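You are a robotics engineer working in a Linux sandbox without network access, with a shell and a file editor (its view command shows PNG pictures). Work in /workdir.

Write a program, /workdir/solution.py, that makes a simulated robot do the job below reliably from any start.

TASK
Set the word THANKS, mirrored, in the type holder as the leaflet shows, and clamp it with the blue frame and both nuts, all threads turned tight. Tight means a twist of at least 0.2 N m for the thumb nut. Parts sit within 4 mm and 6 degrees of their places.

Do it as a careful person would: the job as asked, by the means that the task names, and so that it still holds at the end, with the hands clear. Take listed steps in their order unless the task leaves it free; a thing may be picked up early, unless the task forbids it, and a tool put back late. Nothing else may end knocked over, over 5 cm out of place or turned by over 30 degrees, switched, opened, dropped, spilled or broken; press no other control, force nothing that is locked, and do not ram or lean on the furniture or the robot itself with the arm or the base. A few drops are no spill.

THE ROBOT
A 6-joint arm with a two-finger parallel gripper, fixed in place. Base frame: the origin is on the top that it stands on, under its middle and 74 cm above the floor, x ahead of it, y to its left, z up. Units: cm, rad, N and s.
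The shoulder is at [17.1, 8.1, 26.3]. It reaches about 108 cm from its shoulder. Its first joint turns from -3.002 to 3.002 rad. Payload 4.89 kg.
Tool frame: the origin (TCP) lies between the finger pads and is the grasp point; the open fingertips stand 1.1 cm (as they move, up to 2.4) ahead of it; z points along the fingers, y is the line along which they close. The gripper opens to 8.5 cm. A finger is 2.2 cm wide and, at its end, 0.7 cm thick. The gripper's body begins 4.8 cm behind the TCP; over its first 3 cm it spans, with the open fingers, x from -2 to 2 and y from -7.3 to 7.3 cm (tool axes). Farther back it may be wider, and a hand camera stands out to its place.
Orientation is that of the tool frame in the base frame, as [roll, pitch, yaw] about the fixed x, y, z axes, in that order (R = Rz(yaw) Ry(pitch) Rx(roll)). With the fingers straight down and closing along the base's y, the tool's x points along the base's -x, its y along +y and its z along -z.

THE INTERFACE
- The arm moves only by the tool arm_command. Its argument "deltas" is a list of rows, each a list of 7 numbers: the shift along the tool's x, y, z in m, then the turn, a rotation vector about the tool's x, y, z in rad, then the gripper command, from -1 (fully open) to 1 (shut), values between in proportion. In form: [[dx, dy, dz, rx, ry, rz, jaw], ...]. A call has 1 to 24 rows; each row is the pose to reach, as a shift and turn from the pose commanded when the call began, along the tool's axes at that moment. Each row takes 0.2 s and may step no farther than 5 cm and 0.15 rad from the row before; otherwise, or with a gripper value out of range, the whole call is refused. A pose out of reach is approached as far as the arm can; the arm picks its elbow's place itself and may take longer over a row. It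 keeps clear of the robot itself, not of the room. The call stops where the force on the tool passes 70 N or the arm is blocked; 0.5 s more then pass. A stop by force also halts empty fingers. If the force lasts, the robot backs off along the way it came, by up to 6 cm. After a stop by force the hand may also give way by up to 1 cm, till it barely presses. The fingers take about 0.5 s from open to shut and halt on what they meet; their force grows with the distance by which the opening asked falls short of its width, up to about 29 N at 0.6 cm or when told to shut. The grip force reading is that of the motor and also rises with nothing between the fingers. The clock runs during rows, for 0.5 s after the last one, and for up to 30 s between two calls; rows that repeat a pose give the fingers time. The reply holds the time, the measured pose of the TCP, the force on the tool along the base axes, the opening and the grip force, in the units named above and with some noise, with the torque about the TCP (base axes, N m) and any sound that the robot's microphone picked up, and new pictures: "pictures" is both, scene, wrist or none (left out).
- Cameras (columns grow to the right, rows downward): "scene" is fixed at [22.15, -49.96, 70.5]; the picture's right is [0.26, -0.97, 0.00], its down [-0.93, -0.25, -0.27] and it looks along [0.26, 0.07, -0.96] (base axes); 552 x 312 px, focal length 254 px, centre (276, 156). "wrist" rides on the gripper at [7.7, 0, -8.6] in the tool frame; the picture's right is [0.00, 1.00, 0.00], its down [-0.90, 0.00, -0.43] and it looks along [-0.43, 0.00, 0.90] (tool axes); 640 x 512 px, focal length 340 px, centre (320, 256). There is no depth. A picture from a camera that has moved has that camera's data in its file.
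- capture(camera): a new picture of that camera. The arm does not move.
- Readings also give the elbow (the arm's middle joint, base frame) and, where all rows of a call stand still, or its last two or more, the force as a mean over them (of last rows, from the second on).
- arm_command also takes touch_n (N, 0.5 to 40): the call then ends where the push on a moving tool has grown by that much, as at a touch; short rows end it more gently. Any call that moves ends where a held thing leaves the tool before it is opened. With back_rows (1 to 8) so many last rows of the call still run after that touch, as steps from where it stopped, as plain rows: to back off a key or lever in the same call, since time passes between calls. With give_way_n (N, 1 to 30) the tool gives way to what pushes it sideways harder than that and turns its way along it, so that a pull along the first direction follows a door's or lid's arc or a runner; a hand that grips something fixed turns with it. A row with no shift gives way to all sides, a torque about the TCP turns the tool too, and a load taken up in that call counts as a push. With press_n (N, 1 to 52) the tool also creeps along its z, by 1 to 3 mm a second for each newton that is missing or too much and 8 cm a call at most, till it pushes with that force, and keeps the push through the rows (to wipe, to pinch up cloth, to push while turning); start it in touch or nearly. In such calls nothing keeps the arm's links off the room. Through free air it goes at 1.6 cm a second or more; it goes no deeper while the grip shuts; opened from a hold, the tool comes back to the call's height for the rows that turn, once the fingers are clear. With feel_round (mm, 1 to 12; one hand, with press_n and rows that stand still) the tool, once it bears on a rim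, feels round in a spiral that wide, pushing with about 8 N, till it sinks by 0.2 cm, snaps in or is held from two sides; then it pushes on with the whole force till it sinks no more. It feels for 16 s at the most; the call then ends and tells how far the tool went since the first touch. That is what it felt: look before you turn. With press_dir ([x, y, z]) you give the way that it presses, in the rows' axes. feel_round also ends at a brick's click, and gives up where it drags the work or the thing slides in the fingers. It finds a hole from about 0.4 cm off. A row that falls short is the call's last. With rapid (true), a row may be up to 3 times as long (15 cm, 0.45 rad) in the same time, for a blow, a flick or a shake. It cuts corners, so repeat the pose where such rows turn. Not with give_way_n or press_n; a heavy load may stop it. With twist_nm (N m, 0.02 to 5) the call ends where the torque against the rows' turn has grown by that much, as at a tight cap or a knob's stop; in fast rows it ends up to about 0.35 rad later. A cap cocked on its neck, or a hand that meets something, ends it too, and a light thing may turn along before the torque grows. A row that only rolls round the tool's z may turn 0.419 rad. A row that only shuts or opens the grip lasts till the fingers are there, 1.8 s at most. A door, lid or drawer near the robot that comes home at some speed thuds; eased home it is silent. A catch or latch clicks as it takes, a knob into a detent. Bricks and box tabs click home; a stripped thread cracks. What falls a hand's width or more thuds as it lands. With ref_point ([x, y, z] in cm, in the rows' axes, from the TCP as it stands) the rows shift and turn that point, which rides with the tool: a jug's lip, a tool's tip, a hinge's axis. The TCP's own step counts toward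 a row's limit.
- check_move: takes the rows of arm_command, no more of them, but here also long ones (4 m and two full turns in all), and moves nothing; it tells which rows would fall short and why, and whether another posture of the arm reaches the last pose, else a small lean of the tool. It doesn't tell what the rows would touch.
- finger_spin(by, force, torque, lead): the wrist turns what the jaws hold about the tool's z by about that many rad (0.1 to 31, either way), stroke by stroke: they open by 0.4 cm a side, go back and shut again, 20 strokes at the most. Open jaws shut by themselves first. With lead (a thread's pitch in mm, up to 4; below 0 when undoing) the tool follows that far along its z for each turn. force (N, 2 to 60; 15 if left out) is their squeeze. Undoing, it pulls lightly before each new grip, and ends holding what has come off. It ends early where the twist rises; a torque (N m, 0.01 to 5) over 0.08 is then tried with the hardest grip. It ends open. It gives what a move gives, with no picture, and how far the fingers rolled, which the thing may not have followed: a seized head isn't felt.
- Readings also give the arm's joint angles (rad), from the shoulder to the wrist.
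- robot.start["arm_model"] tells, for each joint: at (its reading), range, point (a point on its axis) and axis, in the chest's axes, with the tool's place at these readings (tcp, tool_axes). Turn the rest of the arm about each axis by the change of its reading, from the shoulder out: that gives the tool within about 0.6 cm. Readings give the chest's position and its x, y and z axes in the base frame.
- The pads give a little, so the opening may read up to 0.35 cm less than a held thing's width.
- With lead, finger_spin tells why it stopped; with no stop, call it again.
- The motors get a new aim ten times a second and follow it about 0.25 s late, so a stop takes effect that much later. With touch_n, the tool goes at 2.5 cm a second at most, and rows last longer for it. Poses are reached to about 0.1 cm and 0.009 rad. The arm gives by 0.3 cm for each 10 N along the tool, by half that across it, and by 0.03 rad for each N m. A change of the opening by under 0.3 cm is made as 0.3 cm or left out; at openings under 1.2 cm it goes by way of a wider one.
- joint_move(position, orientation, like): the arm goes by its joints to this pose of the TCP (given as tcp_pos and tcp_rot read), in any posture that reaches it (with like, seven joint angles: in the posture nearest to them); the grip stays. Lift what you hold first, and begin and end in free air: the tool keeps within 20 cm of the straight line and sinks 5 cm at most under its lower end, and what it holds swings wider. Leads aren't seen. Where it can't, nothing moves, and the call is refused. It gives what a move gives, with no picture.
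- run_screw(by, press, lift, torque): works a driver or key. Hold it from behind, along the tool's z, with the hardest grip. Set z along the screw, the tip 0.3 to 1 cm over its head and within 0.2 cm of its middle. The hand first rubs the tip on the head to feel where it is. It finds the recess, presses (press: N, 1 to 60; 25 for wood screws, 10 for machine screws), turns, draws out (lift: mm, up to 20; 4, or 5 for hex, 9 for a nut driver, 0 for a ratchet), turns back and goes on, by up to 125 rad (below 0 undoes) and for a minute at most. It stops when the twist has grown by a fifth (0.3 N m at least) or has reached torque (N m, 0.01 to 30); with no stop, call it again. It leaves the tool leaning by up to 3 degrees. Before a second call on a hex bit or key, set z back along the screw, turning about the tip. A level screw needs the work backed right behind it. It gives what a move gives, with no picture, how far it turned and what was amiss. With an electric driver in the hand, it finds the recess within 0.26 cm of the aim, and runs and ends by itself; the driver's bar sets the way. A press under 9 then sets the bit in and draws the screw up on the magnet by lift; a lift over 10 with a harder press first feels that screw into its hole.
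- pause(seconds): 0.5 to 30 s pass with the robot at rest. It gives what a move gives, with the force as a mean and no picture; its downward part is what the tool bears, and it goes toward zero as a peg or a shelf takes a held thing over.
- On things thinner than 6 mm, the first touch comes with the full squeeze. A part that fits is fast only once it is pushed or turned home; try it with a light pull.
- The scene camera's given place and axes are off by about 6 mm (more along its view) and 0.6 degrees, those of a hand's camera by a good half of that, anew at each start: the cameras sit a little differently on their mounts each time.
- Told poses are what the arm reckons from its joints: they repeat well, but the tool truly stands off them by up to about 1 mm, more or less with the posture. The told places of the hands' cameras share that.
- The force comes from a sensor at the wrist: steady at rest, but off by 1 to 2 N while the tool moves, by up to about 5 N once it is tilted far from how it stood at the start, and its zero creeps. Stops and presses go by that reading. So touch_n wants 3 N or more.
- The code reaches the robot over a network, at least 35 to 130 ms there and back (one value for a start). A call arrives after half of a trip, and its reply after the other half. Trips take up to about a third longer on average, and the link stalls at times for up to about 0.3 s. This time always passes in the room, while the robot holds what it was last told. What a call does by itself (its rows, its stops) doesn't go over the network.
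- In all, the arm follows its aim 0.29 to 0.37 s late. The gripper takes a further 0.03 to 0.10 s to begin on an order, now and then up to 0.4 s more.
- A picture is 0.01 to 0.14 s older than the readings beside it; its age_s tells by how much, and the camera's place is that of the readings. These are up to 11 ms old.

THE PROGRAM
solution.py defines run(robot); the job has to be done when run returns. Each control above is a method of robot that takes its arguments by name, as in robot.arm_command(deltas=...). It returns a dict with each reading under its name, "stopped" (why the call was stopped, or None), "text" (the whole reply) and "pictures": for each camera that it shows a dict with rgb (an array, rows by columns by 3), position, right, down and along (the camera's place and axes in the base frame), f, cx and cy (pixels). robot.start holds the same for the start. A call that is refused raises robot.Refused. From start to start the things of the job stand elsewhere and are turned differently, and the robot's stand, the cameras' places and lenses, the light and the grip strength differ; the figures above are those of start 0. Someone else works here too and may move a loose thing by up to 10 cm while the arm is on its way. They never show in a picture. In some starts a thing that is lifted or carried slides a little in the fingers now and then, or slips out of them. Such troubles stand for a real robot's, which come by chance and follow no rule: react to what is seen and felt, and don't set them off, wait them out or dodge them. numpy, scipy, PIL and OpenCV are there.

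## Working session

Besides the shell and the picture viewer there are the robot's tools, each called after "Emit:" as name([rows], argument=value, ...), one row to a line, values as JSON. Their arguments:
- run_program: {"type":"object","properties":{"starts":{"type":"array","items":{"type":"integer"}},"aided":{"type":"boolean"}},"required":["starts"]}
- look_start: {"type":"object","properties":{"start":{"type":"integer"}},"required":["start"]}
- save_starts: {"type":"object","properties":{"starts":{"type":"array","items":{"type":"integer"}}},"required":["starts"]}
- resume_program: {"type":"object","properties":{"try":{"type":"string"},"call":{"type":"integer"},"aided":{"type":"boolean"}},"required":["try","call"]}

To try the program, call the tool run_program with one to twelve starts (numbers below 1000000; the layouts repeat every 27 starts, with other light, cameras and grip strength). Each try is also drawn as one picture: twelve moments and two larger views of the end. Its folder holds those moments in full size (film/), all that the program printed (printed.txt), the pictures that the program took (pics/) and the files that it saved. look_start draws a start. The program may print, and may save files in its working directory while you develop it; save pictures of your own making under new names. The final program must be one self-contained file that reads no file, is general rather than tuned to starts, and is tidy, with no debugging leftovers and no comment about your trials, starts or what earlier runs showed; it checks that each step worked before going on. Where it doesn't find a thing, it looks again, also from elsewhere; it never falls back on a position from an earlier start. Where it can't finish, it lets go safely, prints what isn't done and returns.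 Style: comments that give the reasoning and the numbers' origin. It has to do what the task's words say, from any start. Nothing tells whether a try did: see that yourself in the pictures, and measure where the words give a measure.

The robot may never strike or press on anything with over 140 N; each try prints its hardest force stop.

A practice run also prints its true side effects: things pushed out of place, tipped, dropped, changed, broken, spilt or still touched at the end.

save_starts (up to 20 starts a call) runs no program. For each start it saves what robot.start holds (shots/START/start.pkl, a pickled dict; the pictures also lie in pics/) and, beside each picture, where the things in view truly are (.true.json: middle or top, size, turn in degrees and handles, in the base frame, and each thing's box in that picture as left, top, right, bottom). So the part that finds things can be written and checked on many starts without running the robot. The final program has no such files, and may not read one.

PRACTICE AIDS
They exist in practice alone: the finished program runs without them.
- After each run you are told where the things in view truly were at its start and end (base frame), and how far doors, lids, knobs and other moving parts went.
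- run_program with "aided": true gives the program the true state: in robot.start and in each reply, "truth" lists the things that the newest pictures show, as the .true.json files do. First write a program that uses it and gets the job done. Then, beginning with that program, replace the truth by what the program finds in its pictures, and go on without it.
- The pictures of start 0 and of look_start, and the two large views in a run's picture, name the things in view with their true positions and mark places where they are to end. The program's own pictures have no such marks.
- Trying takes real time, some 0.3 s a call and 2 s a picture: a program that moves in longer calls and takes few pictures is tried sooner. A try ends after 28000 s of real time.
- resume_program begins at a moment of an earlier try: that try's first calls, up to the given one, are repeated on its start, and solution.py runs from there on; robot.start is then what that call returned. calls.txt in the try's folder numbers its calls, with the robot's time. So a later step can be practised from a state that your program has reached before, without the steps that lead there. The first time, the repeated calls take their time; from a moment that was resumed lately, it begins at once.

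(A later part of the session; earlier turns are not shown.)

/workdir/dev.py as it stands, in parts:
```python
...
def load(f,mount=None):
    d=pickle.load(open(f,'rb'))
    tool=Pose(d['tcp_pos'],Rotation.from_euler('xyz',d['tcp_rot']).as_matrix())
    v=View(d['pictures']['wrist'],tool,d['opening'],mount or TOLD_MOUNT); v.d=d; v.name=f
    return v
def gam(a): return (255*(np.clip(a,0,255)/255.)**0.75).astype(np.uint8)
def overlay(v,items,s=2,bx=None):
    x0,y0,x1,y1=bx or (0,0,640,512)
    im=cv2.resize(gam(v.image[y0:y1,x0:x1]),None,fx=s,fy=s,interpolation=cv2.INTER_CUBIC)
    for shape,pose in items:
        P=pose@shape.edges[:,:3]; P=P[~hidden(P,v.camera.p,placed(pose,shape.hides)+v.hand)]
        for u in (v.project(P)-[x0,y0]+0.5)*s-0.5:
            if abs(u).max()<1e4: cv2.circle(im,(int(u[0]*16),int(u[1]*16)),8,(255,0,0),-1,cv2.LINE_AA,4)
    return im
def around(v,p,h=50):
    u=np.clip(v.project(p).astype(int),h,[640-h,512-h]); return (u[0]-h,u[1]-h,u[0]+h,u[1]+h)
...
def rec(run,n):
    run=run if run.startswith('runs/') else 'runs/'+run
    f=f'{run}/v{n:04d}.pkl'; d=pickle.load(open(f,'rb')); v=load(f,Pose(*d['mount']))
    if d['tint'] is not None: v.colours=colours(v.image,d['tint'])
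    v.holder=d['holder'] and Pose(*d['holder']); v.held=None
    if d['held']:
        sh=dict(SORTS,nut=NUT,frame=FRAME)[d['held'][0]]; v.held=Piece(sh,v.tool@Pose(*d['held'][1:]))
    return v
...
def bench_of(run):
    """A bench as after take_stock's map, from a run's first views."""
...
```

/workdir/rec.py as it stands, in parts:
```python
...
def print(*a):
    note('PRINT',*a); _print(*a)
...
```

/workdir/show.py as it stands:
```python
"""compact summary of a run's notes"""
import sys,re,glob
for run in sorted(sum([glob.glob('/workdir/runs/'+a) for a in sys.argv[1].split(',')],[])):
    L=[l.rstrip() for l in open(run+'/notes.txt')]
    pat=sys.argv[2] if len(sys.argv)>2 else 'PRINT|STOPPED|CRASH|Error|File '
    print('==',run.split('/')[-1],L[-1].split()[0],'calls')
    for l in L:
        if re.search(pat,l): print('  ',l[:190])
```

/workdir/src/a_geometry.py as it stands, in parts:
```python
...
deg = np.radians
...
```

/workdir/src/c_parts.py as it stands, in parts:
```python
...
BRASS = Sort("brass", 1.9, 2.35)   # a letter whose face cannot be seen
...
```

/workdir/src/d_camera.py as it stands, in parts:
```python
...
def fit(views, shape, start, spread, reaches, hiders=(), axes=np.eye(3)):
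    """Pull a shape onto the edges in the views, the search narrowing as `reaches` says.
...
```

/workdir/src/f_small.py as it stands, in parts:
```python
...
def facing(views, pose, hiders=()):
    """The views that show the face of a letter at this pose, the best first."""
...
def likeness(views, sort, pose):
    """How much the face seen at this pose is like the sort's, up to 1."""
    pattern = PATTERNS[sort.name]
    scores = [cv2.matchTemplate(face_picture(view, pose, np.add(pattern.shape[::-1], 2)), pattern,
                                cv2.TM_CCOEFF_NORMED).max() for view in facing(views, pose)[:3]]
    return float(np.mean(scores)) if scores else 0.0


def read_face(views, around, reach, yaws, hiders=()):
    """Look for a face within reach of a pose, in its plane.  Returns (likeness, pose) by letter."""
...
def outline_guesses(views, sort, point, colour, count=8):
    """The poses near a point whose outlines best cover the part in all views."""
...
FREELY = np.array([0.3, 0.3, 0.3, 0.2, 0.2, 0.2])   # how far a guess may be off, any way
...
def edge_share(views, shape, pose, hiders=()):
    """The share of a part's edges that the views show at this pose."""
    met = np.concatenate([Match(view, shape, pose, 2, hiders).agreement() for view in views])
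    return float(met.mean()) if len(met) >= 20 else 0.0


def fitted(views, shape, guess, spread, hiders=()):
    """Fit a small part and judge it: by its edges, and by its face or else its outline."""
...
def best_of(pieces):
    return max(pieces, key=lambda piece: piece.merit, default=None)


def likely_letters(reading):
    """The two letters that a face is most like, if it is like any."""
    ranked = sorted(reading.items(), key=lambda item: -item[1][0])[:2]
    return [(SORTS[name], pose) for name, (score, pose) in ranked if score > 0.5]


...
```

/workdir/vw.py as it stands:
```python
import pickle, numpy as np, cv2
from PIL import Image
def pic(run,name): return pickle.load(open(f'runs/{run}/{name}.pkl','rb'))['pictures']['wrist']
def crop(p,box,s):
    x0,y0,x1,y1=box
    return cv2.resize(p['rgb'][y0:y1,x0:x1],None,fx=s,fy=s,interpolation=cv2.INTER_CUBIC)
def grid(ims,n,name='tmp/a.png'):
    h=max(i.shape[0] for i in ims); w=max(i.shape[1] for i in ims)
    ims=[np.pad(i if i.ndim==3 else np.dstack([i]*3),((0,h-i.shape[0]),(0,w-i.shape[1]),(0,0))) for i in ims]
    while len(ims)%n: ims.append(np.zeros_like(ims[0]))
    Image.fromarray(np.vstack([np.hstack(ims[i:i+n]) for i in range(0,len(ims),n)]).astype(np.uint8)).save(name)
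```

View /workdir/tmp/a1.png

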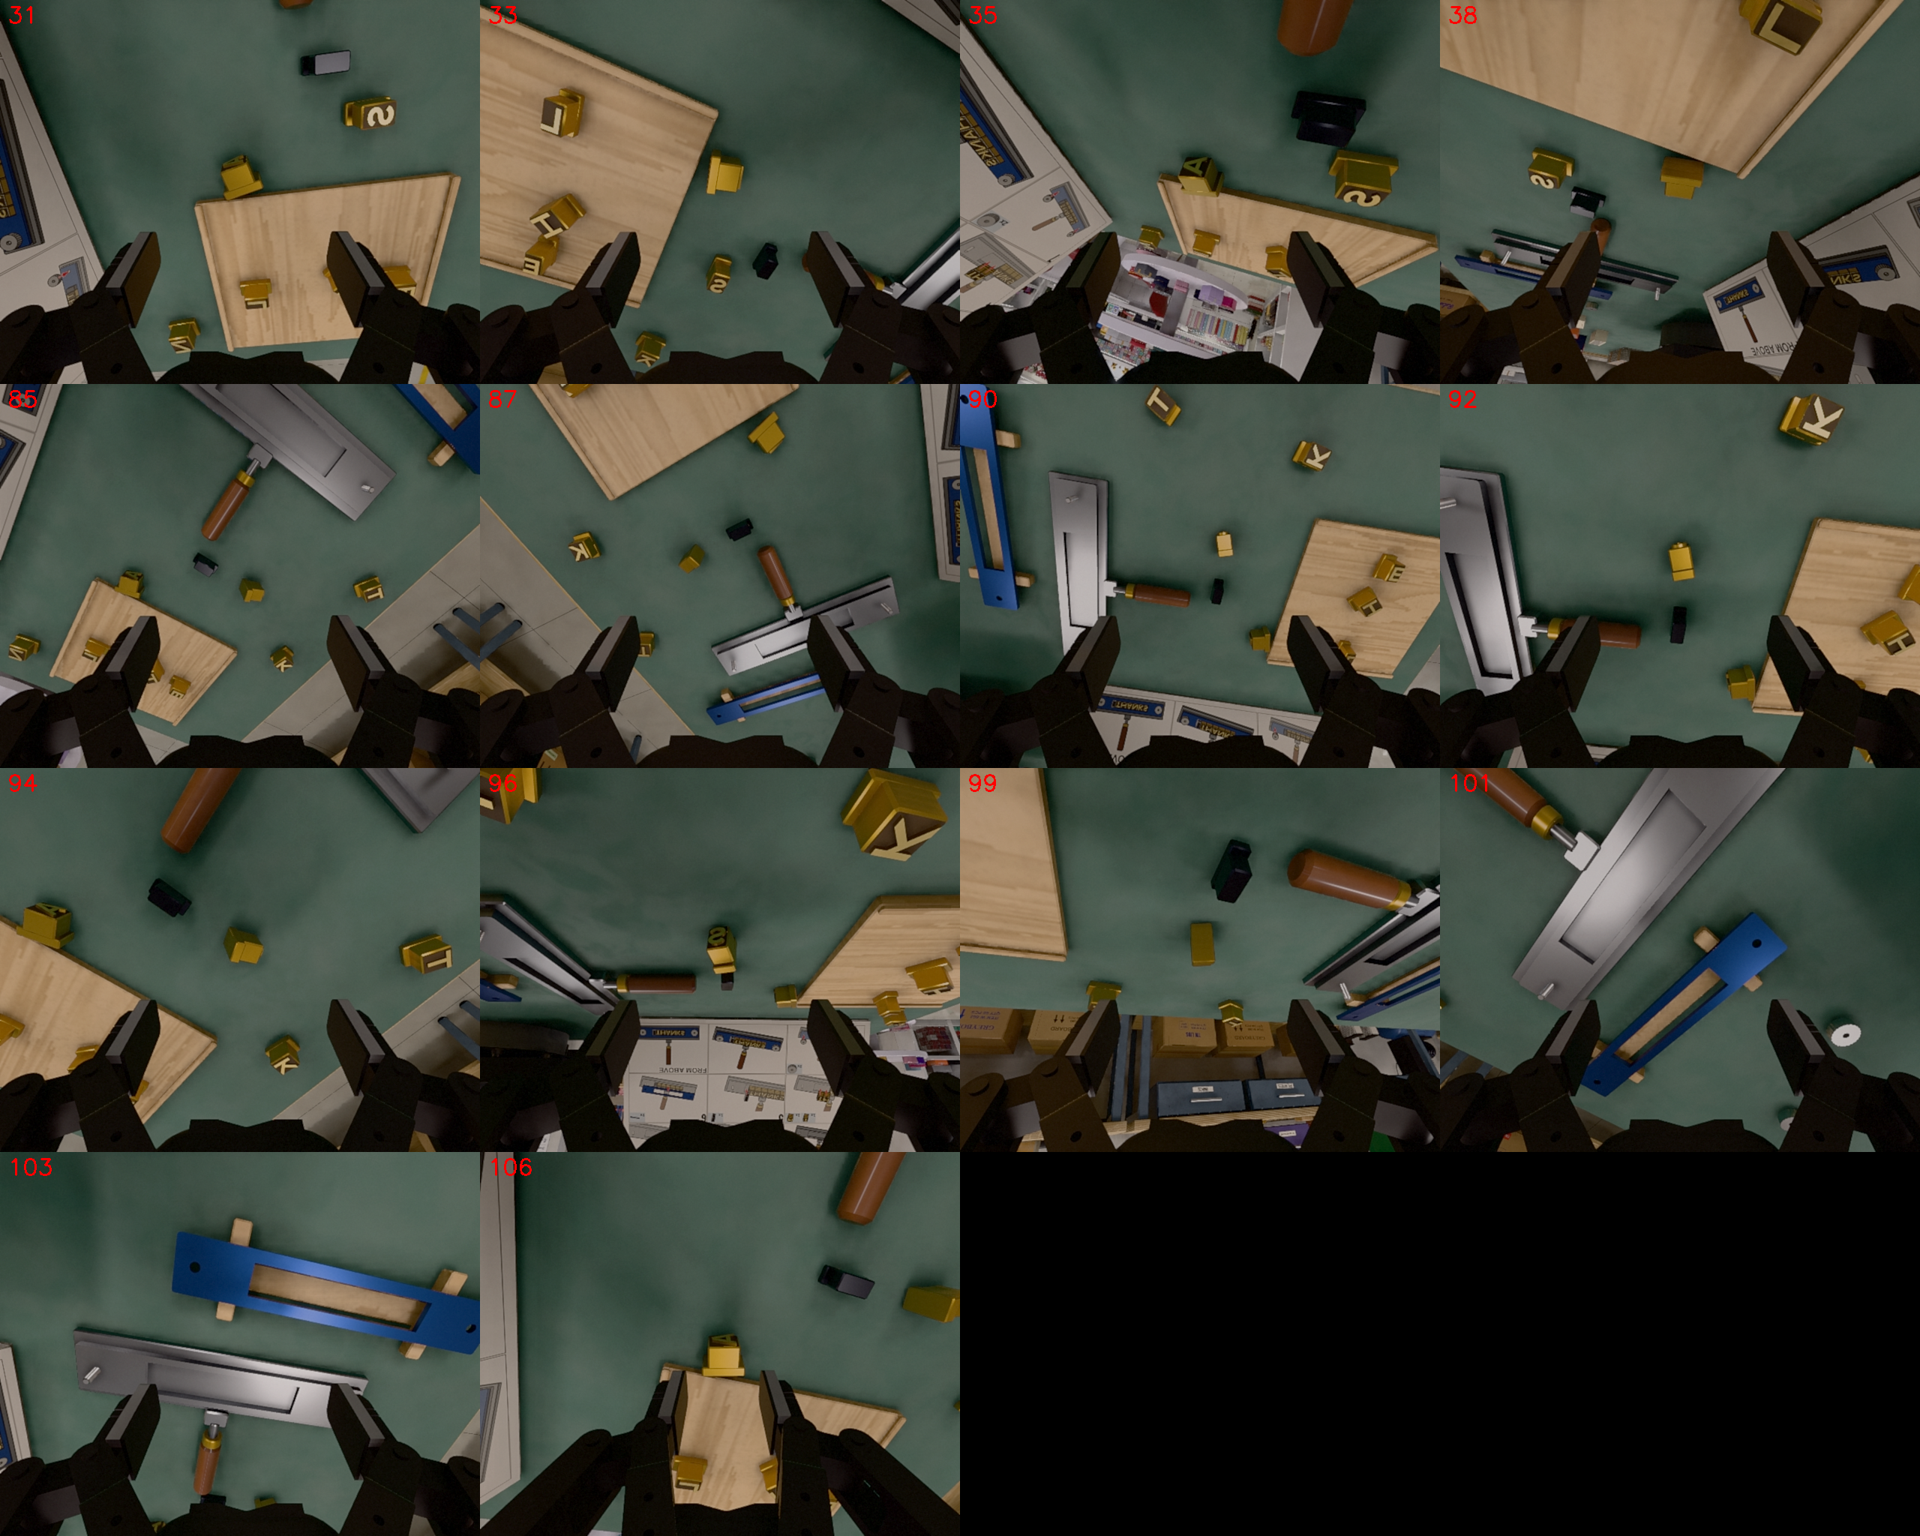

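```bash
cd /workdir && python3 - <<'E'
import pickle
for n in (31,38,85,92,99):
    d=pickle.load(open(f'runs/019_start13/v{n:04d}.pkl','rb'))
    print(n,[(t['name'],t['centre'],t['yaw'],t['tilt']) for t in d['truth']])
E
```

```text
31 [('type holder', [31.7, -34.9, 1.6], 180.0, 0), ('brass letter s', [36.5, -49.9, 1.3], -88.0, 0), ('brass letter k', [49.7, -52.7, 1.3], 168.0, 0), ('brass letter n', [18.5, -71.2, 1.3], -83.0, 0), ('brass letter a', [26.9, -53.4, 1.0], -75.0, 90), ('brass letter h', [35.3, -64.4, 2.1], -131.0, 0), ('brass letter t', [51.6, -37.8, 1.3], -30.0, 0), ('steel spacer', [33.5, -46.4, 1.1], -90.0, 0), ('clamp frame', [38.8, -20.3, 1.5], 178.0, 0), ('thumb nut', [29.2, -6.5, 0.7], -67.0, 0), ('thumb nut', [40.9, 0.5, 0.7], 25.0, 0), ('brass letter l', [27.1, -65.2, 2.1], 90.0, 0), ('type board', [33.5, -65.1, 0.6], 90.0, 0), ('brass letter e', [39.9, -65.1, 2.1], 90.0, 0), ('leaflet', [3.4, -49.9, 13.3], 88.0, 0), ('frame rest', [38.8, -20.3, 0.6], 178.0, 0)]
38 [('type holder', [31.7, -34.9, 1.6], 180.0, 0), ('brass letter s', [36.5, -49.9, 1.3], -88.0, 0), ('brass letter k', [49.7, -52.7, 1.3], 168.0, 0), ('brass letter n', [18.5, -71.2, 1.3], -83.0, 0), ('brass letter a', [26.9, -53.4, 1.0], -75.0, 90), ('brass letter h', [35.3, -64.4, 2.1], -131.0, 0), ('brass letter t', [51.6, -37.8, 1.3], -30.0, 0), ('steel spacer', [33.5, -46.4, 1.1], -90.0, 0), ('clamp frame', [38.8, -20.3, 1.5], 178.0, 0), ('thumb nut', [29.2, -6.5, 0.7], -67.0, 0), ('thumb nut', [40.9, 0.5, 0.7], 25.0, 0), ('brass letter l', [27.1, -65.2, 2.1], 90.0, 0), ('type board', [33.5, -65.1, 0.6], 90.0, 0), ('brass letter e', [39.9, -65.1, 2.1], 90.0, 0), ('leaflet', [3.4, -49.9, 13.3], 88.0, 0), ('frame rest', [38.8, -20.3, 0.6], 178.0, 0)]
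85 [('type holder', [31.7, -34.9, 1.6], 180.0, 0), ('brass letter s', [39.7, -45.9, 1.3], -73.0, 104), ('brass letter k', [49.7, -52.7, 1.3], 168.0, 0), ('brass letter n', [18.5, -71.2, 1.3], -83.0, 0), ('brass letter a', [26.9, -53.4, 1.0], -75.0, 90), ('brass letter h', [35.3, -64.4, 2.1], -131.0, 0), ('brass letter t', [51.6, -37.8, 1.3], -30.0, 0), ('steel spacer', [33.2, -46.4, 1.1], -91.0, 0), ('clamp frame', [38.8, -20.3, 1.5], 178.0, 0), ('thumb nut', [29.2, -6.5, 0.7], -67.0, 0), ('thumb nut', [40.9, 0.5, 0.7], 25.0, 0), ('frame rest', [38.8, -20.3, 0.6], 178.0, 0), ('brass letter e', [39.9, -65.1, 2.1], 90.0, 0), ('type board', [33.5, -65.1, 0.6], 90.0, 0), ('brass letter l', [27.1, -65.2, 2.1], 90.0, 0), ('leaflet', [3.4, -49.9, 13.3], 88.0, 0)]
92 [('type holder', [31.7, -34.9, 1.6], 180.0, 0), ('brass letter s', [39.7, -45.9, 1.3], -73.0, 104), ('brass letter k', [49.7, -52.7, 1.3], 168.0, 0), ('brass letter n', [18.5, -71.2, 1.3], -83.0, 0), ('brass letter a', [26.9, -53.4, 1.0], -75.0, 90), ('brass letter h', [35.3, -64.4, 2.1], -131.0, 0), ('brass letter t', [51.6, -37.8, 1.3], -30.0, 0), ('steel spacer', [33.2, -46.4, 1.1], -91.0, 0), ('clamp frame', [38.8, -20.3, 1.5], 178.0, 0), ('thumb nut', [29.2, -6.5, 0.7], -67.0, 0), ('thumb nut', [40.9, 0.5, 0.7], 25.0, 0), ('brass letter e', [39.9, -65.1, 2.1], 90.0, 0), ('type board', [33.5, -65.1, 0.6], 90.0, 0), ('brass letter l', [27.1, -65.2, 2.1], 90.0, 0), ('frame rest', [38.8, -20.3, 0.6], 178.0, 0), ('leaflet', [3.4, -49.9, 13.3], 88.0, 0)]
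99 [('type holder', [31.7, -34.9, 1.6], 180.0, 0), ('brass letter s', [39.7, -45.9, 1.3], -73.0, 104), ('brass letter k', [49.7, -52.7, 1.3], 168.0, 0), ('brass letter n', [18.5, -71.2, 1.3], -83.0, 0), ('brass letter a', [26.9, -53.4, 1.0], -75.0, 90), ('brass letter h', [35.3, -64.4, 2.1], -131.0, 0), ('brass letter t', [51.6, -37.8, 1.3], -30.0, 0), ('steel spacer', [33.2, -46.4, 1.1], -91.0, 0), ('clamp frame', [38.8, -20.3, 1.5], 178.0, 0), ('thumb nut', [29.2, -6.5, 0.7], -67.0, 0), ('thumb nut', [40.9, 0.5, 0.7], 25.0, 0), ('brass letter e', [39.9, -65.1, 2.1], 90.0, 0), ('type board', [33.5, -65.1, 0.6], 90.0, 0), ('brass letter l', [27.1, -65.2, 2.1], 90.0, 0), ('frame rest', [38.8, -20.3, 0.6], 178.0, 0), ('leaflet', [3.4, -49.9, 13.3], 88.0, 0)]
```

```bash
cd /workdir && cat > tmp/a2.py <<'E'
exec(open('dev.py').read())
run='019_start13'
ims=[]
for ns,pt in (((31,33,35,38),[27,-53.6,1.2]),((92,94,96,99),[39.7,-45.9,1.3])):
    views=[rec(run,n) for n in ns]; point=np.array(pt)
    t=time.time()
    blank=[fitted(views,BRASS,g,FREELY) for g in outline_guesses(views,BRASS,point,'brass')]
    yaws = np.add.outer([0, np.pi], deg([-18, -12, -6, 0, 6, 12, 18])).ravel()
    for p in blank:
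        r=read_face(views,p.pose,0.6,yaws)
        print(np.round(p.centre,2),np.round(p.pose.R[:,2],2),round(p.merit,2),len(facing(views,p.pose)),{k:round(v[0],2) for k,v in r.items()})
        for sort,guess in likely_letters(r):
            q=fitted(views, sort, fit(views, sort, guess, FREELY, (6, 4, 3, 3))[0], FREELY)
            print('    ',sort.name,round(q.merit,2),'edge',round(edge_share(views,sort,q.pose),2),'like',round(likeness(views,sort,q.pose),2),np.round(q.centre,2))
    b=best_of(blank)
    print(time.time()-t)
    ims.append(np.hstack([overlay(v,[(BRASS,b.pose)],4,around(v,point,55)) for v in views]))
    ims.append(np.hstack([overlay(v,[],4,around(v,point,55)) for v in views]))
Image.fromarray(np.vstack(ims)).save('tmp/a2.png')
E
python3 tmp/a2.py
```

```text
[ 26.89 -53.6    1.01] [-0.27  0.96 -0.01] 0.77 1 {'S': 0.4, 'K': 0.37, 'N': 0.41, 'A': 0.65, 'H': 0.46, 'T': 0.46, 'E': 0.34, 'L': 0.53}
     A 0.59 edge 0.58 like 0.6 [ 26.92 -53.62   1.01]
     L 0.35 edge 0.23 like 0.46 [ 27.08 -53.83   1.88]
[ 26.96 -53.56   1.16] [-0.25  0.97  0.01] 0.61 1 {'S': 0.24, 'K': 0.36, 'N': 0.41, 'A': 0.6, 'H': 0.44, 'T': 0.47, 'E': 0.35, 'L': 0.56}
     A 0.59 edge 0.58 like 0.6 [ 26.92 -53.62   1.01]
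     L 0.39 edge 0.19 like 0.6 [ 27.07 -53.8    1.8 ]
[ 26.95 -53.66   0.88] [ 0.15  0.33 -0.93] 0.54 0 {'S': 0.0, 'K': 0.0, 'N': 0.0, 'A': 0.0, 'H': 0.0, 'T': 0.0, 'E': 0.0, 'L': 0.0}
[ 26.97 -53.56   1.05] [-0.27  0.96 -0.  ] 0.67 1 {'S': 0.4, 'K': 0.37, 'N': 0.41, 'A': 0.64, 'H': 0.46, 'T': 0.42, 'E': 0.36, 'L': 0.53}
     A 0.59 edge 0.58 like 0.6 [ 26.92 -53.62   1.01]
     L 0.33 edge 0.25 like 0.42 [ 26.99 -53.83   1.6 ]
[ 26.83 -53.66   0.89] [-0.94 -0.27  0.23] 0.58 1 {'S': 0.33, 'K': 0.47, 'N': 0.28, 'A': 0.34, 'H': 0.37, 'T': 0.4, 'E': 0.46, 'L': 0.74}
     L 0.43 edge 0.21 like 0.66 [ 27.24 -54.04   1.59]
[ 26.91 -53.55   1.02] [-0.01  0.94  0.35] 0.54 2 {'S': 0.38, 'K': 0.45, 'N': 0.36, 'A': 0.37, 'H': 0.4, 'T': 0.39, 'E': 0.42, 'L': 0.53}
     L 0.4 edge 0.29 like 0.52 [ 26.93 -53.76   1.39]
[ 27.1  -53.68   0.8 ] [ 0.95 -0.17  0.28] 0.5 1 {'S': 0.15, 'K': 0.24, 'N': 0.18, 'A': 0.26, 'H': 0.22, 'T': 0.44, 'E': 0.23, 'L': 0.44}
[ 27.08 -53.67   0.99] [0.96 0.03 0.29] 0.52 0 {'S': 0.0, 'K': 0.0, 'N': 0.0, 'A': 0.0, 'H': 0.0, 'T': 0.0, 'E': 0.0, 'L': 0.0}
2.786590814590454
[ 39.56 -45.8    1.36] [ 0.91  0.33 -0.27] 0.62 1 {'S': 0.59, 'K': 0.34, 'N': 0.27, 'A': 0.26, 'H': 0.34, 'T': 0.33, 'E': 0.55, 'L': 0.47}
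     S 0.54 edge 0.49 like 0.6 [ 39.52 -46.     1.29]
     E 0.52 edge 0.48 like 0.56 [ 39.53 -46.04   1.29]
[ 39.28 -45.89   1.38] [-0.83 -0.3   0.47] 0.54 2 {'S': 0.12, 'K': 0.27, 'N': 0.15, 'A': 0.08, 'H': 0.2, 'T': 0.21, 'E': 0.27, 'L': 0.48}
[ 39.48 -45.89   1.54] [0.36 0.08 0.93] 0.56 3 {'S': 0.26, 'K': 0.33, 'N': 0.19, 'A': 0.32, 'H': 0.31, 'T': 0.27, 'E': 0.24, 'L': 0.4}
[ 39.67 -46.1    1.37] [-0.42 -0.   -0.91] 0.54 0 {'S': 0.0, 'K': 0.0, 'N': 0.0, 'A': 0.0, 'H': 0.0, 'T': 0.0, 'E': 0.0, 'L': 0.0}
[ 39.58 -45.83   1.75] [ 0.05 -0.05  1.  ] 0.51 4 {'S': 0.15, 'K': 0.2, 'N': 0.18, 'A': 0.15, 'H': 0.18, 'T': 0.22, 'E': 0.21, 'L': 0.23}
[ 39.47 -46.1    1.06] [-0.02  0.04 -1.  ] 0.54 0 {'S': 0.0, 'K': 0.0, 'N': 0.0, 'A': 0.0, 'H': 0.0, 'T': 0.0, 'E': 0.0, 'L': 0.0}
[ 39.51 -46.13   1.17] [-0.79 -0.1  -0.61] 0.51 0 {'S': 0.0, 'K': 0.0, 'N': 0.0, 'A': 0.0, 'H': 0.0, 'T': 0.0, 'E': 0.0, 'L': 0.0}
[ 39.52 -46.08   1.28] [-0.74 -0.08  0.66] 0.52 2 {'S': 0.06, 'K': 0.23, 'N': 0.16, 'A': 0.06, 'H': 0.16, 'T': 0.29, 'E': 0.32, 'L': 0.46}
2.7100889682769775
```

View /workdir/tmp/a2.png

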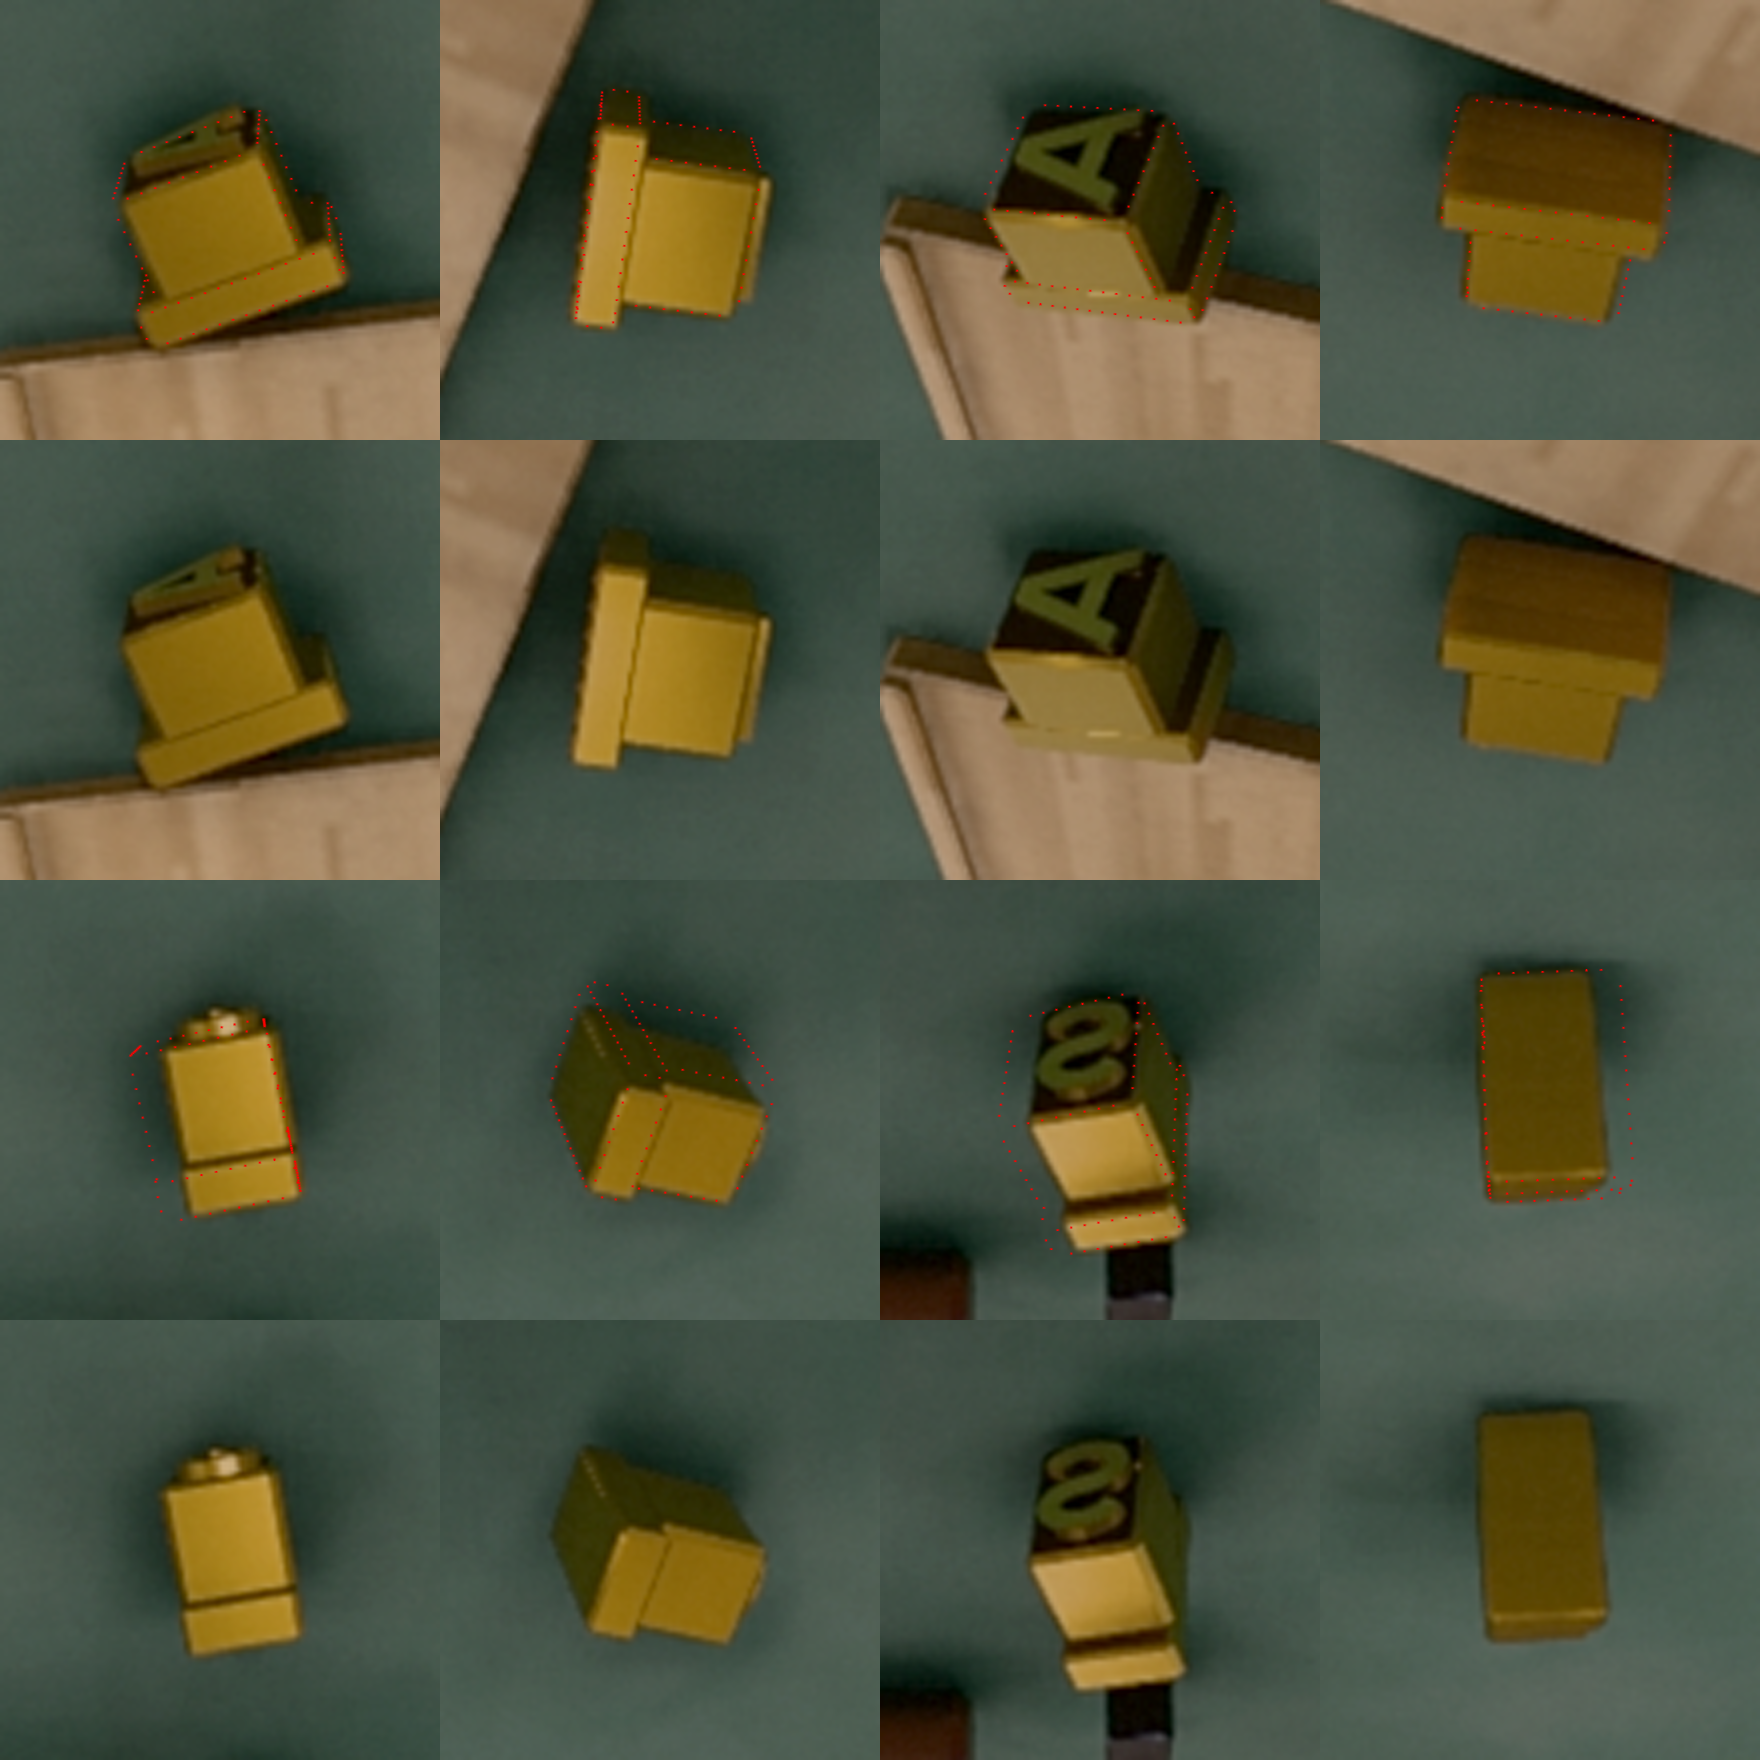

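```bash
cd /workdir && ls runs/019_start17 | head -30; sed -n 50,66p runs/019_start17/calls.txt | cut -c1-250; cat runs/019_start17/notes.txt | cut -c1-200 | head -24; python3 show.py 019_start3 'SHORT|plan|STEP' | cut -c1-200
```

```text
calls.txt
film
film.png
notes.txt
pics
printed.txt
solution.py
v0004.pkl
v0006.pkl
v0008.pkl
v0010.pkl
v0012.pkl
v0014.pkl
v0016.pkl
v0018.pkl
v0020.pkl
v0022.pkl
v0024.pkl
v0026.pkl
v0028.pkl
v0030.pkl
v0032.pkl
v0034.pkl
v0036.pkl
v0038.pkl
v0040.pkl
v0042.pkl
v0044.pkl
v0046.pkl
v0048.pkl
50 119.8 s arm_command
51 125.0 s arm_command
52 126.2 s arm_command
53 128.2 s arm_command
54 129.4 s arm_command
55 134.5 s arm_command
56 135.7 s arm_command
57 137.3 s arm_command
58 142.6 s arm_command
59 147.8 s arm_command
60 149.0 s arm_command
61 150.2 s arm_command
62 151.2 s arm_command
63 152.2 s arm_command
64 153.2 s arm_command
65 154.2 s arm_command
66 155.2 s arm_command
0 STEP finding the parts 0.0
16 find leaflet 0.96 [0.47]
16 find holder 0.98 [0.61]
16 find board 0.9 [0.58, 0.47]
16 find frame 0.95 [0.63]
16 survey (12.5,-53.8,0.00 y-88 t0) (29.6,-31.4,1.20 y163 t0) (3.2,-44.7,0.00 y100 t0) (25.2,-80.8,0.00 y0 t0)
24 calibrated [-0.38 0.07 0.07 0.41 0.09 -0.17] [0.86 0.87 0.85 0.89] (12.7,-53.5,-0.00 y-87 t0)
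28 examined brass 0.5 K@(30.2,-44.5,-0.00 y-94 t0) m0.80
32 examined brass 0.37 T@(34.2,-67.1,-0.00 y151 t0) m0.78
36 examined brass 0.67 E@(31.9,-80.6,0.80 y89 t0) m0.78
40 examined brass 0.57 H@(43.1,-78.8,-0.00 y33 t0) m0.83
44 examined brass 0.68 N@(41.9,-88.5,-0.00 y-95 t0) m0.85
48 examined brass 0.71 L@(19.1,-80.6,0.80 y90 t0) m0.76
52 examined brass 0.61 S@(12.9,-75.9,-0.00 y-45 t0) m0.82
56 examined brass 0.81 A@(18.3,-89.5,0.80 y-78 t0) m0.79
60 SHORT row 2 (row 2: the arm would meet the robot's body; short by 0.5 cm and 0.017 rad) [22.3, -4.04, 13.98]
60 PRINT Trying again: the arm could not reach a pose.
61 SHORT row 2 (row 2: the arm would meet the robot's body; short by 1.2 cm and 0.0 rad) [22.36, -4.03, 18.17]
61 PRINT Trying again: the arm could not reach a pose.
62 SHORT row 1 (row 1: the arm would meet the robot's body; short by 2.8 cm and 0.0 rad) [22.38, -4.03, 18.29]
62 PRINT Trying again: the arm could not reach a pose.
63 SHORT row 1 (row 1: the arm would meet the robot's body; short by 2.9 cm and 0.0 rad) [22.38, -4.03, 18.28]
63 PRINT Trying again: the arm could not reach a pose.
64 SHORT row 1 (row 1: the arm would meet the robot's body; short by 2.9 cm and 0.0 rad) [22.38, -4.03, 18.28]
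== 019_start3 776 calls
   0 STEP finding the parts 0.0
   62 STEP setting the S 152.2
   62 plan S@(41.5,-70.1,-0.00 y-37 t0) m0.79 slant 0 2.2 3.9000000000000004 None
   100 STEP setting the K 221.6
   100 plan K@(42.4,-79.6,-0.00 y-77 t0) m0.81 slant 0 2.2 3.9000000000000004 None
   136 STEP setting the N 275.4
   136 plan N@(42.8,-85.9,-0.00 y-86 t0) m0.85 slant 15 2.2 3.9000000000000004 (22.4,-45.2,0.00 y0 t0)
   153 plan N@(22.4,-45.2,0.00 y0 t0) m1.00 slant 0 2.2 3.9000000000000004 None
   188 STEP setting the A 356.6
   188 plan A@(39.5,-65.4,-0.00 y-67 t0) m0.82 slant 0 2.2 3.9000000000000004 None
   224 STEP setting the H 410.0
   241 SHORT row 21 (row 21: the arm would meet the robot's body; short by 1.5 cm and 0.105 rad) [22.27, -2.91, 16.83]
   269 SHORT row 1 (row 1: the arm would meet the robot's body; short by 0.9 cm and 0.035 rad) [20.47, 16.32, 17.81]
   281 SHORT row 10 (row 10: the arm would meet the robot's body; short by 0.5 cm and 0.0 rad) [2.78, 23.45, 14.32]
   283 SHORT row 2 (row 2: the arm would meet the robot's body; short by 0.9 cm and 0.035 rad) [13.48, 29.42, 20.08]
   302 SHORT row 22 (row 22: the arm would meet the robot's body; short by 0.4 cm and 0.035 rad) [21.87, -2.26, 21.47]
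   348 plan H@(11.1,-89.2,-0.00 y-74 t0) m0.77 slant 8 2.1 3.8 (23.6,-44.4,0.00 y0 t0)
   365 plan H@(23.6,-44.4,0.00 y0 t0) m1.00 slant 0 2.2 3.9000000000000004 None
   400 STEP setting the T 874.7
   400 plan T@(11.1,-84.5,-0.00 y91 t0) m0.77 slant 8 1.8 3.5 (23.6,-44.4,0.00 y0 t0)
   418 plan T@(23.6,-44.4,0.00 y0 t0) m1.00 slant 0 2.2 3.9000000000000004 None
   453 STEP setting the spacer 958.5
   457 SHORT row 9 (row 9: the arm would meet the robot's body; short by 2.0 cm and 0.105 rad) [21.74, -6.8, 14.34]
   458 SHORT row 1 (row 1: the arm would meet the robot's body; short by 2.2 cm and 0.087 rad) [22.09, -6.36, 14.21]
   465 plan spacer@(26.2,-93.3,-0.00 y-5 t0) m0.79 slant 8 1.2 2.9 (23.6,-44.4,0.00 y0 t0)
   482 plan spacer@(23.6,-44.4,0.00 y0 t0) m1.00 slant 0 2.2 3.9000000000000004 None
   519 STEP laying the frame on 1072.1
   519 plan frame@(28.5,-31.6,1.21 y18 t0) m1.00 slant 0 4.0 5.7 None
   552 STEP screwing on the nut by the S 1120.4
   557 plan nut@(41.1,-43.8,-0.00 y-0 t0) m0.83 slant 0 2.58 4.28 None
   600 plan nut@(23.6,-44.4,0.00 y-45 t0) m1.00 slant 0 2.58 4.28 None
   635 plan nut@(30.8,-42.8,0.00 y-45 t0) m1.00 slant 0 2.58 4.28 None
   682 STEP screwing on the nut by the spacer 1484.8
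   687 plan nut@(25.1,-11.8,-0.00 y0 t0) m0.88 slant 15 2.58 4.28 (36.0,-50.0,0.00 y-45 t0)
   704 plan nut@(36.0,-50.0,0.00 y-45 t0) m1.00 slant 0 2.58 4.28 None
   740 STEP tightening the nuts 1728.8
```

```bash
cd /workdir && awk '$1>=370 && $1<=450' runs/019_start4/notes.txt | cut -c1-170; python3 - <<'E'
import pickle,glob
last=None
for f in sorted(glob.glob('/workdir/runs/019_start4/v*.pkl')):
    d=pickle.load(open(f,'rb'))
    for t in d['truth']:
        if t['name']=='type holder' and (t['centre'],t['yaw'])!=last: last=(t['centre'],t['yaw']); print(f[-8:-4],last)
E
```

```text
375 gripped False 2.2 2.2
379 held T 0.93 [-0.07 0.01 -0.42 0.26 -0.92 -0.07]
379   in hand [0.04 0.07 0.18] -0.21
379 holder 0.66 [-0.01 -0.02 -0.05]
385 held T 0.91 [-0.09 0.00 -0.48 -0.02 -1.47 0.10]
385   in hand [0.04 0.07 0.19] -0.21
385 holder 0.66 [-0.00 0.02 0.03]
395 lowered [-0.05 0.06 0.40] [-0.9, 1.1, 0.0]
398 held T 0.97 [-0.09 0.01 -0.83 0.23 -3.64 0.28]
398 PRINT Trying again: the T has shifted in the fingers.
401 put down [-0.04 -0.06 0.70 0.09 0.11 -0.18]
403 plan T@(28.4,-60.0,0.00 y135 t0) m1.00 slant 0 2.2 3.9000000000000004 None
406 hover T 0.97 0.84 [-0.09 -0.10 -0.00 0.00 0.00 0.49]
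413 gripped False 2.2 2.2
417 held T 0.92 [-0.01 -0.01 -0.20 -0.27 -0.62 -0.17]
417   in hand [-0.01 -0.04 0.02] -0.18
417 holder 0.18 [0.02 0.05 0.22]
417 PRINT Trying again: the holder is no longer where it was seen.
421 put down [-0.01 0.02 -0.04 0.21 -0.11 0.03]
439 find leaflet 0.98 [0.61]
439 find holder 0.86 [0.81]
439 find board 0.97 [0.66, 0.71]
439 plan T@(28.4,-60.0,0.00 y180 t0) m1.00 slant 0 2.2 3.9000000000000004 None
442 hover T 0.95 0.85 [0.03 0.00 -0.00 -0.00 -0.00 -0.11]
449 gripped False 2.2 2.2
0004 ([35.8, -55.3, 1.6], 174.0)
0406 ([34.8, -57.9, 1.6], 172.0)
0628 ([34.9, -57.8, 1.6], 173.0)
0668 ([34.9, -57.6, 1.6], 172.0)
```

```bash
cd /workdir && cat > tmp/a3.py <<'E'
exec(open('dev.py').read())
d=pickle.load(open('runs/019_start17/v0056.pkl','rb')); print(d.keys()); print(d['text'])
s=pickle.load(open('shots/17/start.pkl','rb')); print(s['arm_model'])
E
python3 tmp/a3.py; ls runs/019_start17/film runs/019_start17/pics | tail -30; grep -h lowered runs/01[89]*/notes.txt runs/016*/notes.txt | awk '{print $5}' | tr -d ']' | sort -n | tr '\n' ' '
```

```text
dict_keys(['stopped', 'text', 't', 'tcp_pos', 'tcp_rot', 'force', 'mean force', 'moment', 'opening', 'gripper_force', 'joint angles', 'elbow', "joints allow a turn about the tool's z of", 'chest position', 'chest axes', 'truth', 'pictures', 'mount', 'tint', 'holder', 'held'])
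t: 135.7
tcp_pos: [18.03, -89.06, 10.2]
tcp_rot: [-3.14, -0.002, -0.281]
force: [0.1, -0.2, -0.1]
mean force: [0.02, -0.19, -0.28]
moment: [0.05, 0.02, 0.0]
opening: 8.53
gripper_force: 0.0
joint angles: [-1.587, 1.236, 0.0, 0.483, 1.717, 1.569, 1.836]
elbow: [6.11, -40.2, 40.2]
joints allow a turn about the tool's z of: [1.222, -4.887]
chest position: [-0.01, 0.02, 26.29]
chest axes: [[1.0, 0.0, 0.0], [0.0, 1.0, 0.0], [0.0, 0.0, 1.0]]
{'at': [-2.06525, 0.76812, 0.0, 0.97424, 1.74428, 1.57097, -2.06525], 'range': [[-2.96706, 2.96706], [-1.65806, 1.95477], [0.0, 0.0], [0.03491, 2.86234], [-1.15192, 4.76475], [-2.96706, 2.96706], [-3.05433, 3.05433]], 'point': [[6.0, 0.0, 0.0], [18.15, -6.55, 0.0], [18.15, -6.55, 0.0], [-7.39, -26.32, 30.57], [-25.72, -60.32, 23.88], [-14.54, -66.35, 23.88], [-19.3, -75.17, 13.9]], 'axis': [[0.0, 0.0, 1.0], [0.8802, -0.4745, 0.0], [0.0, 0.0, 0.0], [0.8802, -0.4745, 0.0], [-0.8802, 0.4745, 0.0], [0.4745, 0.8802, -0.002], [-0.0011, -0.0017, -1.0]], 'slides': [False, False, False, False, False, False, False], 'tcp': [-19.32, -75.19, -0.3], 'tool_axes': [[-1.0, 0.0, 0.0011], [0.0, 1.0, -0.0017], [-0.0011, -0.0017, -1.0]]}
039_wrist.json
039_wrist.png
042_wrist.json
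042_wrist.png
044_wrist.json
044_wrist.png
047_wrist.json
047_wrist.png
049_wrist.json
049_wrist.png
052_wrist.json
052_wrist.png
054_wrist.json
054_wrist.png
057_wrist.json
057_wrist.png
059_wrist.json
059_wrist.png
062_wrist.json
062_wrist.png
064_wrist.json
064_wrist.png
067_wrist.json
067_wrist.png
069_wrist.json
069_wrist.png
072_wrist.json
072_wrist.png
091_wrist.json
091_wrist.png
-0.34 -0.29 -0.22 -0.17 -0.15 -0.15 -0.14 -0.12 -0.12 -0.11 -0.11 -0.10 -0.10 -0.10 -0.09 -0.08 -0.08 -0.04 -0.04 -0.04 -0.04 -0.03 -0.03 -0.03 -0.03 -0.03 -0.03 -0.03 -0.03 -0.03 -0.02 -0.02 -0.02 -0.02 -0.02 -0.02 -0.01 -0.01 -0.01 -0.01 -0.01 -0.01 -0.01 -0.01 -0.01 -0.01 -0.01 -0.00 -0.00 -0.00 -0.00 0.00 0.01 0.01 0.01 0.01 0.01 0.01 0.01 0.01 0.02 0.02 0.02 0.02 0.02 0.02 0.03 0.03 0.03 0.03 0.04 0.04 0.04 0.05 0.05 0.05 0.06 0.07 0.12 0.14 0.15 0.16 0.17 0.20 0.21 0.21 0.23 0.24 0.24 0.26 0.26 0.26 0.26 0.26 0.27 0.27 0.27 0.27 0.27 0.27 0.27 0.27 0.27 0.27 0.27 0.27 0.28 0.28 0.28 0.28 0.28 0.28 0.28 0.29 0.29 0.29 0.29 0.29 0.29 0.29 0.29 0.29 0.30 0.30 0.30 0.32 0.40 0.47 0.49 0.51 0.51 0.52 0.54 0.54 0.58 0.61 0.65 0.67 0.68 0.70 0.71 0.72 0.73 0.74 0.81 0.83 0.83 1.26 
```

View /workdir/runs/019_start17/film.png

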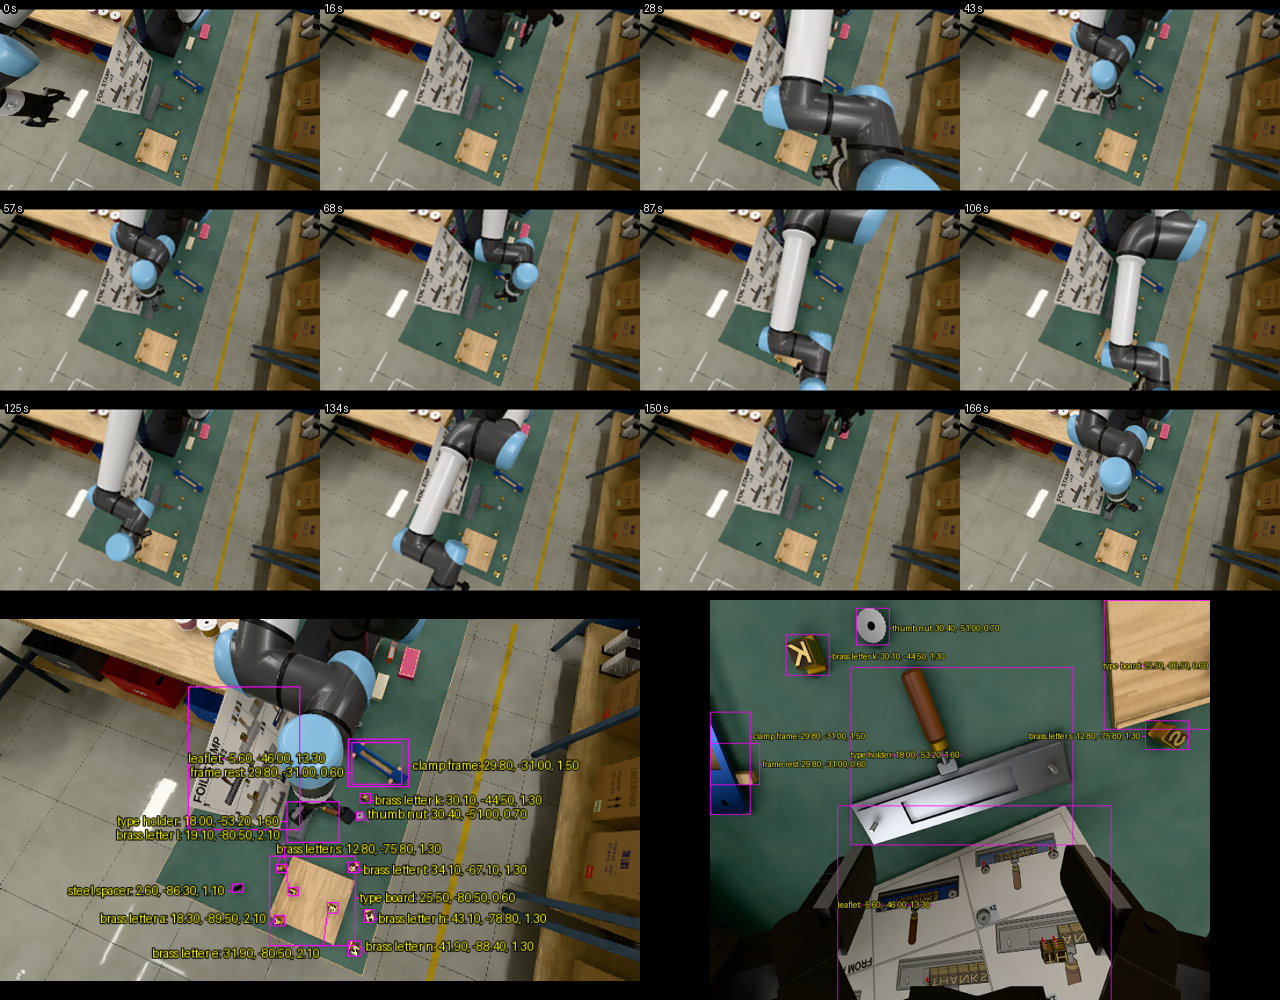

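```bash
cd /workdir && cat > tmp/a4.py <<'E'
exec(open('dev.py').read())
b=bench_of('019_start17')
for s in b.spots:
    if s.rank>0.15: print(s.colour,round(s.rank,2),np.round(s.point,1))
ims=[gam(v.image) for v in b.views[:4]]
Image.fromarray(np.vstack([np.hstack(ims[:2]),np.hstack(ims[2:])])).save('tmp/a4.png')
E
python3 tmp/a4.py
```

```text
brass 0.81 [ 18.4 -89.2   1.7]
brass 0.68 [ 41.6 -87.6   1.7]
brass 0.71 [ 19.2 -80.4   1.7]
brass 0.67 [ 31.6 -80.4   1.7]
brass 0.57 [ 42.4 -78.    1.7]
brass 0.61 [ 13.6 -75.2   1.7]
brass 0.37 [ 34.4 -66.8   1.7]
brass 0.5 [ 30.4 -44.8   1.7]
brass 0.36 [22.  11.2  1.7]
dark 0.71 [  2.8 -86.    1.3]
dark 0.83 [ 19.2 -19.6   1.3]
dark 0.45 [28.8  6.   1.3]
grey 0.22 [-22.  -90.4   1.3]
grey 0.28 [-21.6 -86.4   1.3]
grey 0.26 [-21.6 -80.4   1.3]
grey 0.25 [-21.6 -72.    1.3]
grey 0.31 [-22.  -67.6   1.3]
grey 1.03 [ 30.4 -51.2   1.3]
grey 0.28 [ 20.  -19.2   1.3]
grey 0.48 [21.6 -5.2  1.3]
grey 0.4 [21.2  3.2  1.3]
grey 0.51 [20.8 13.6  1.3]
```

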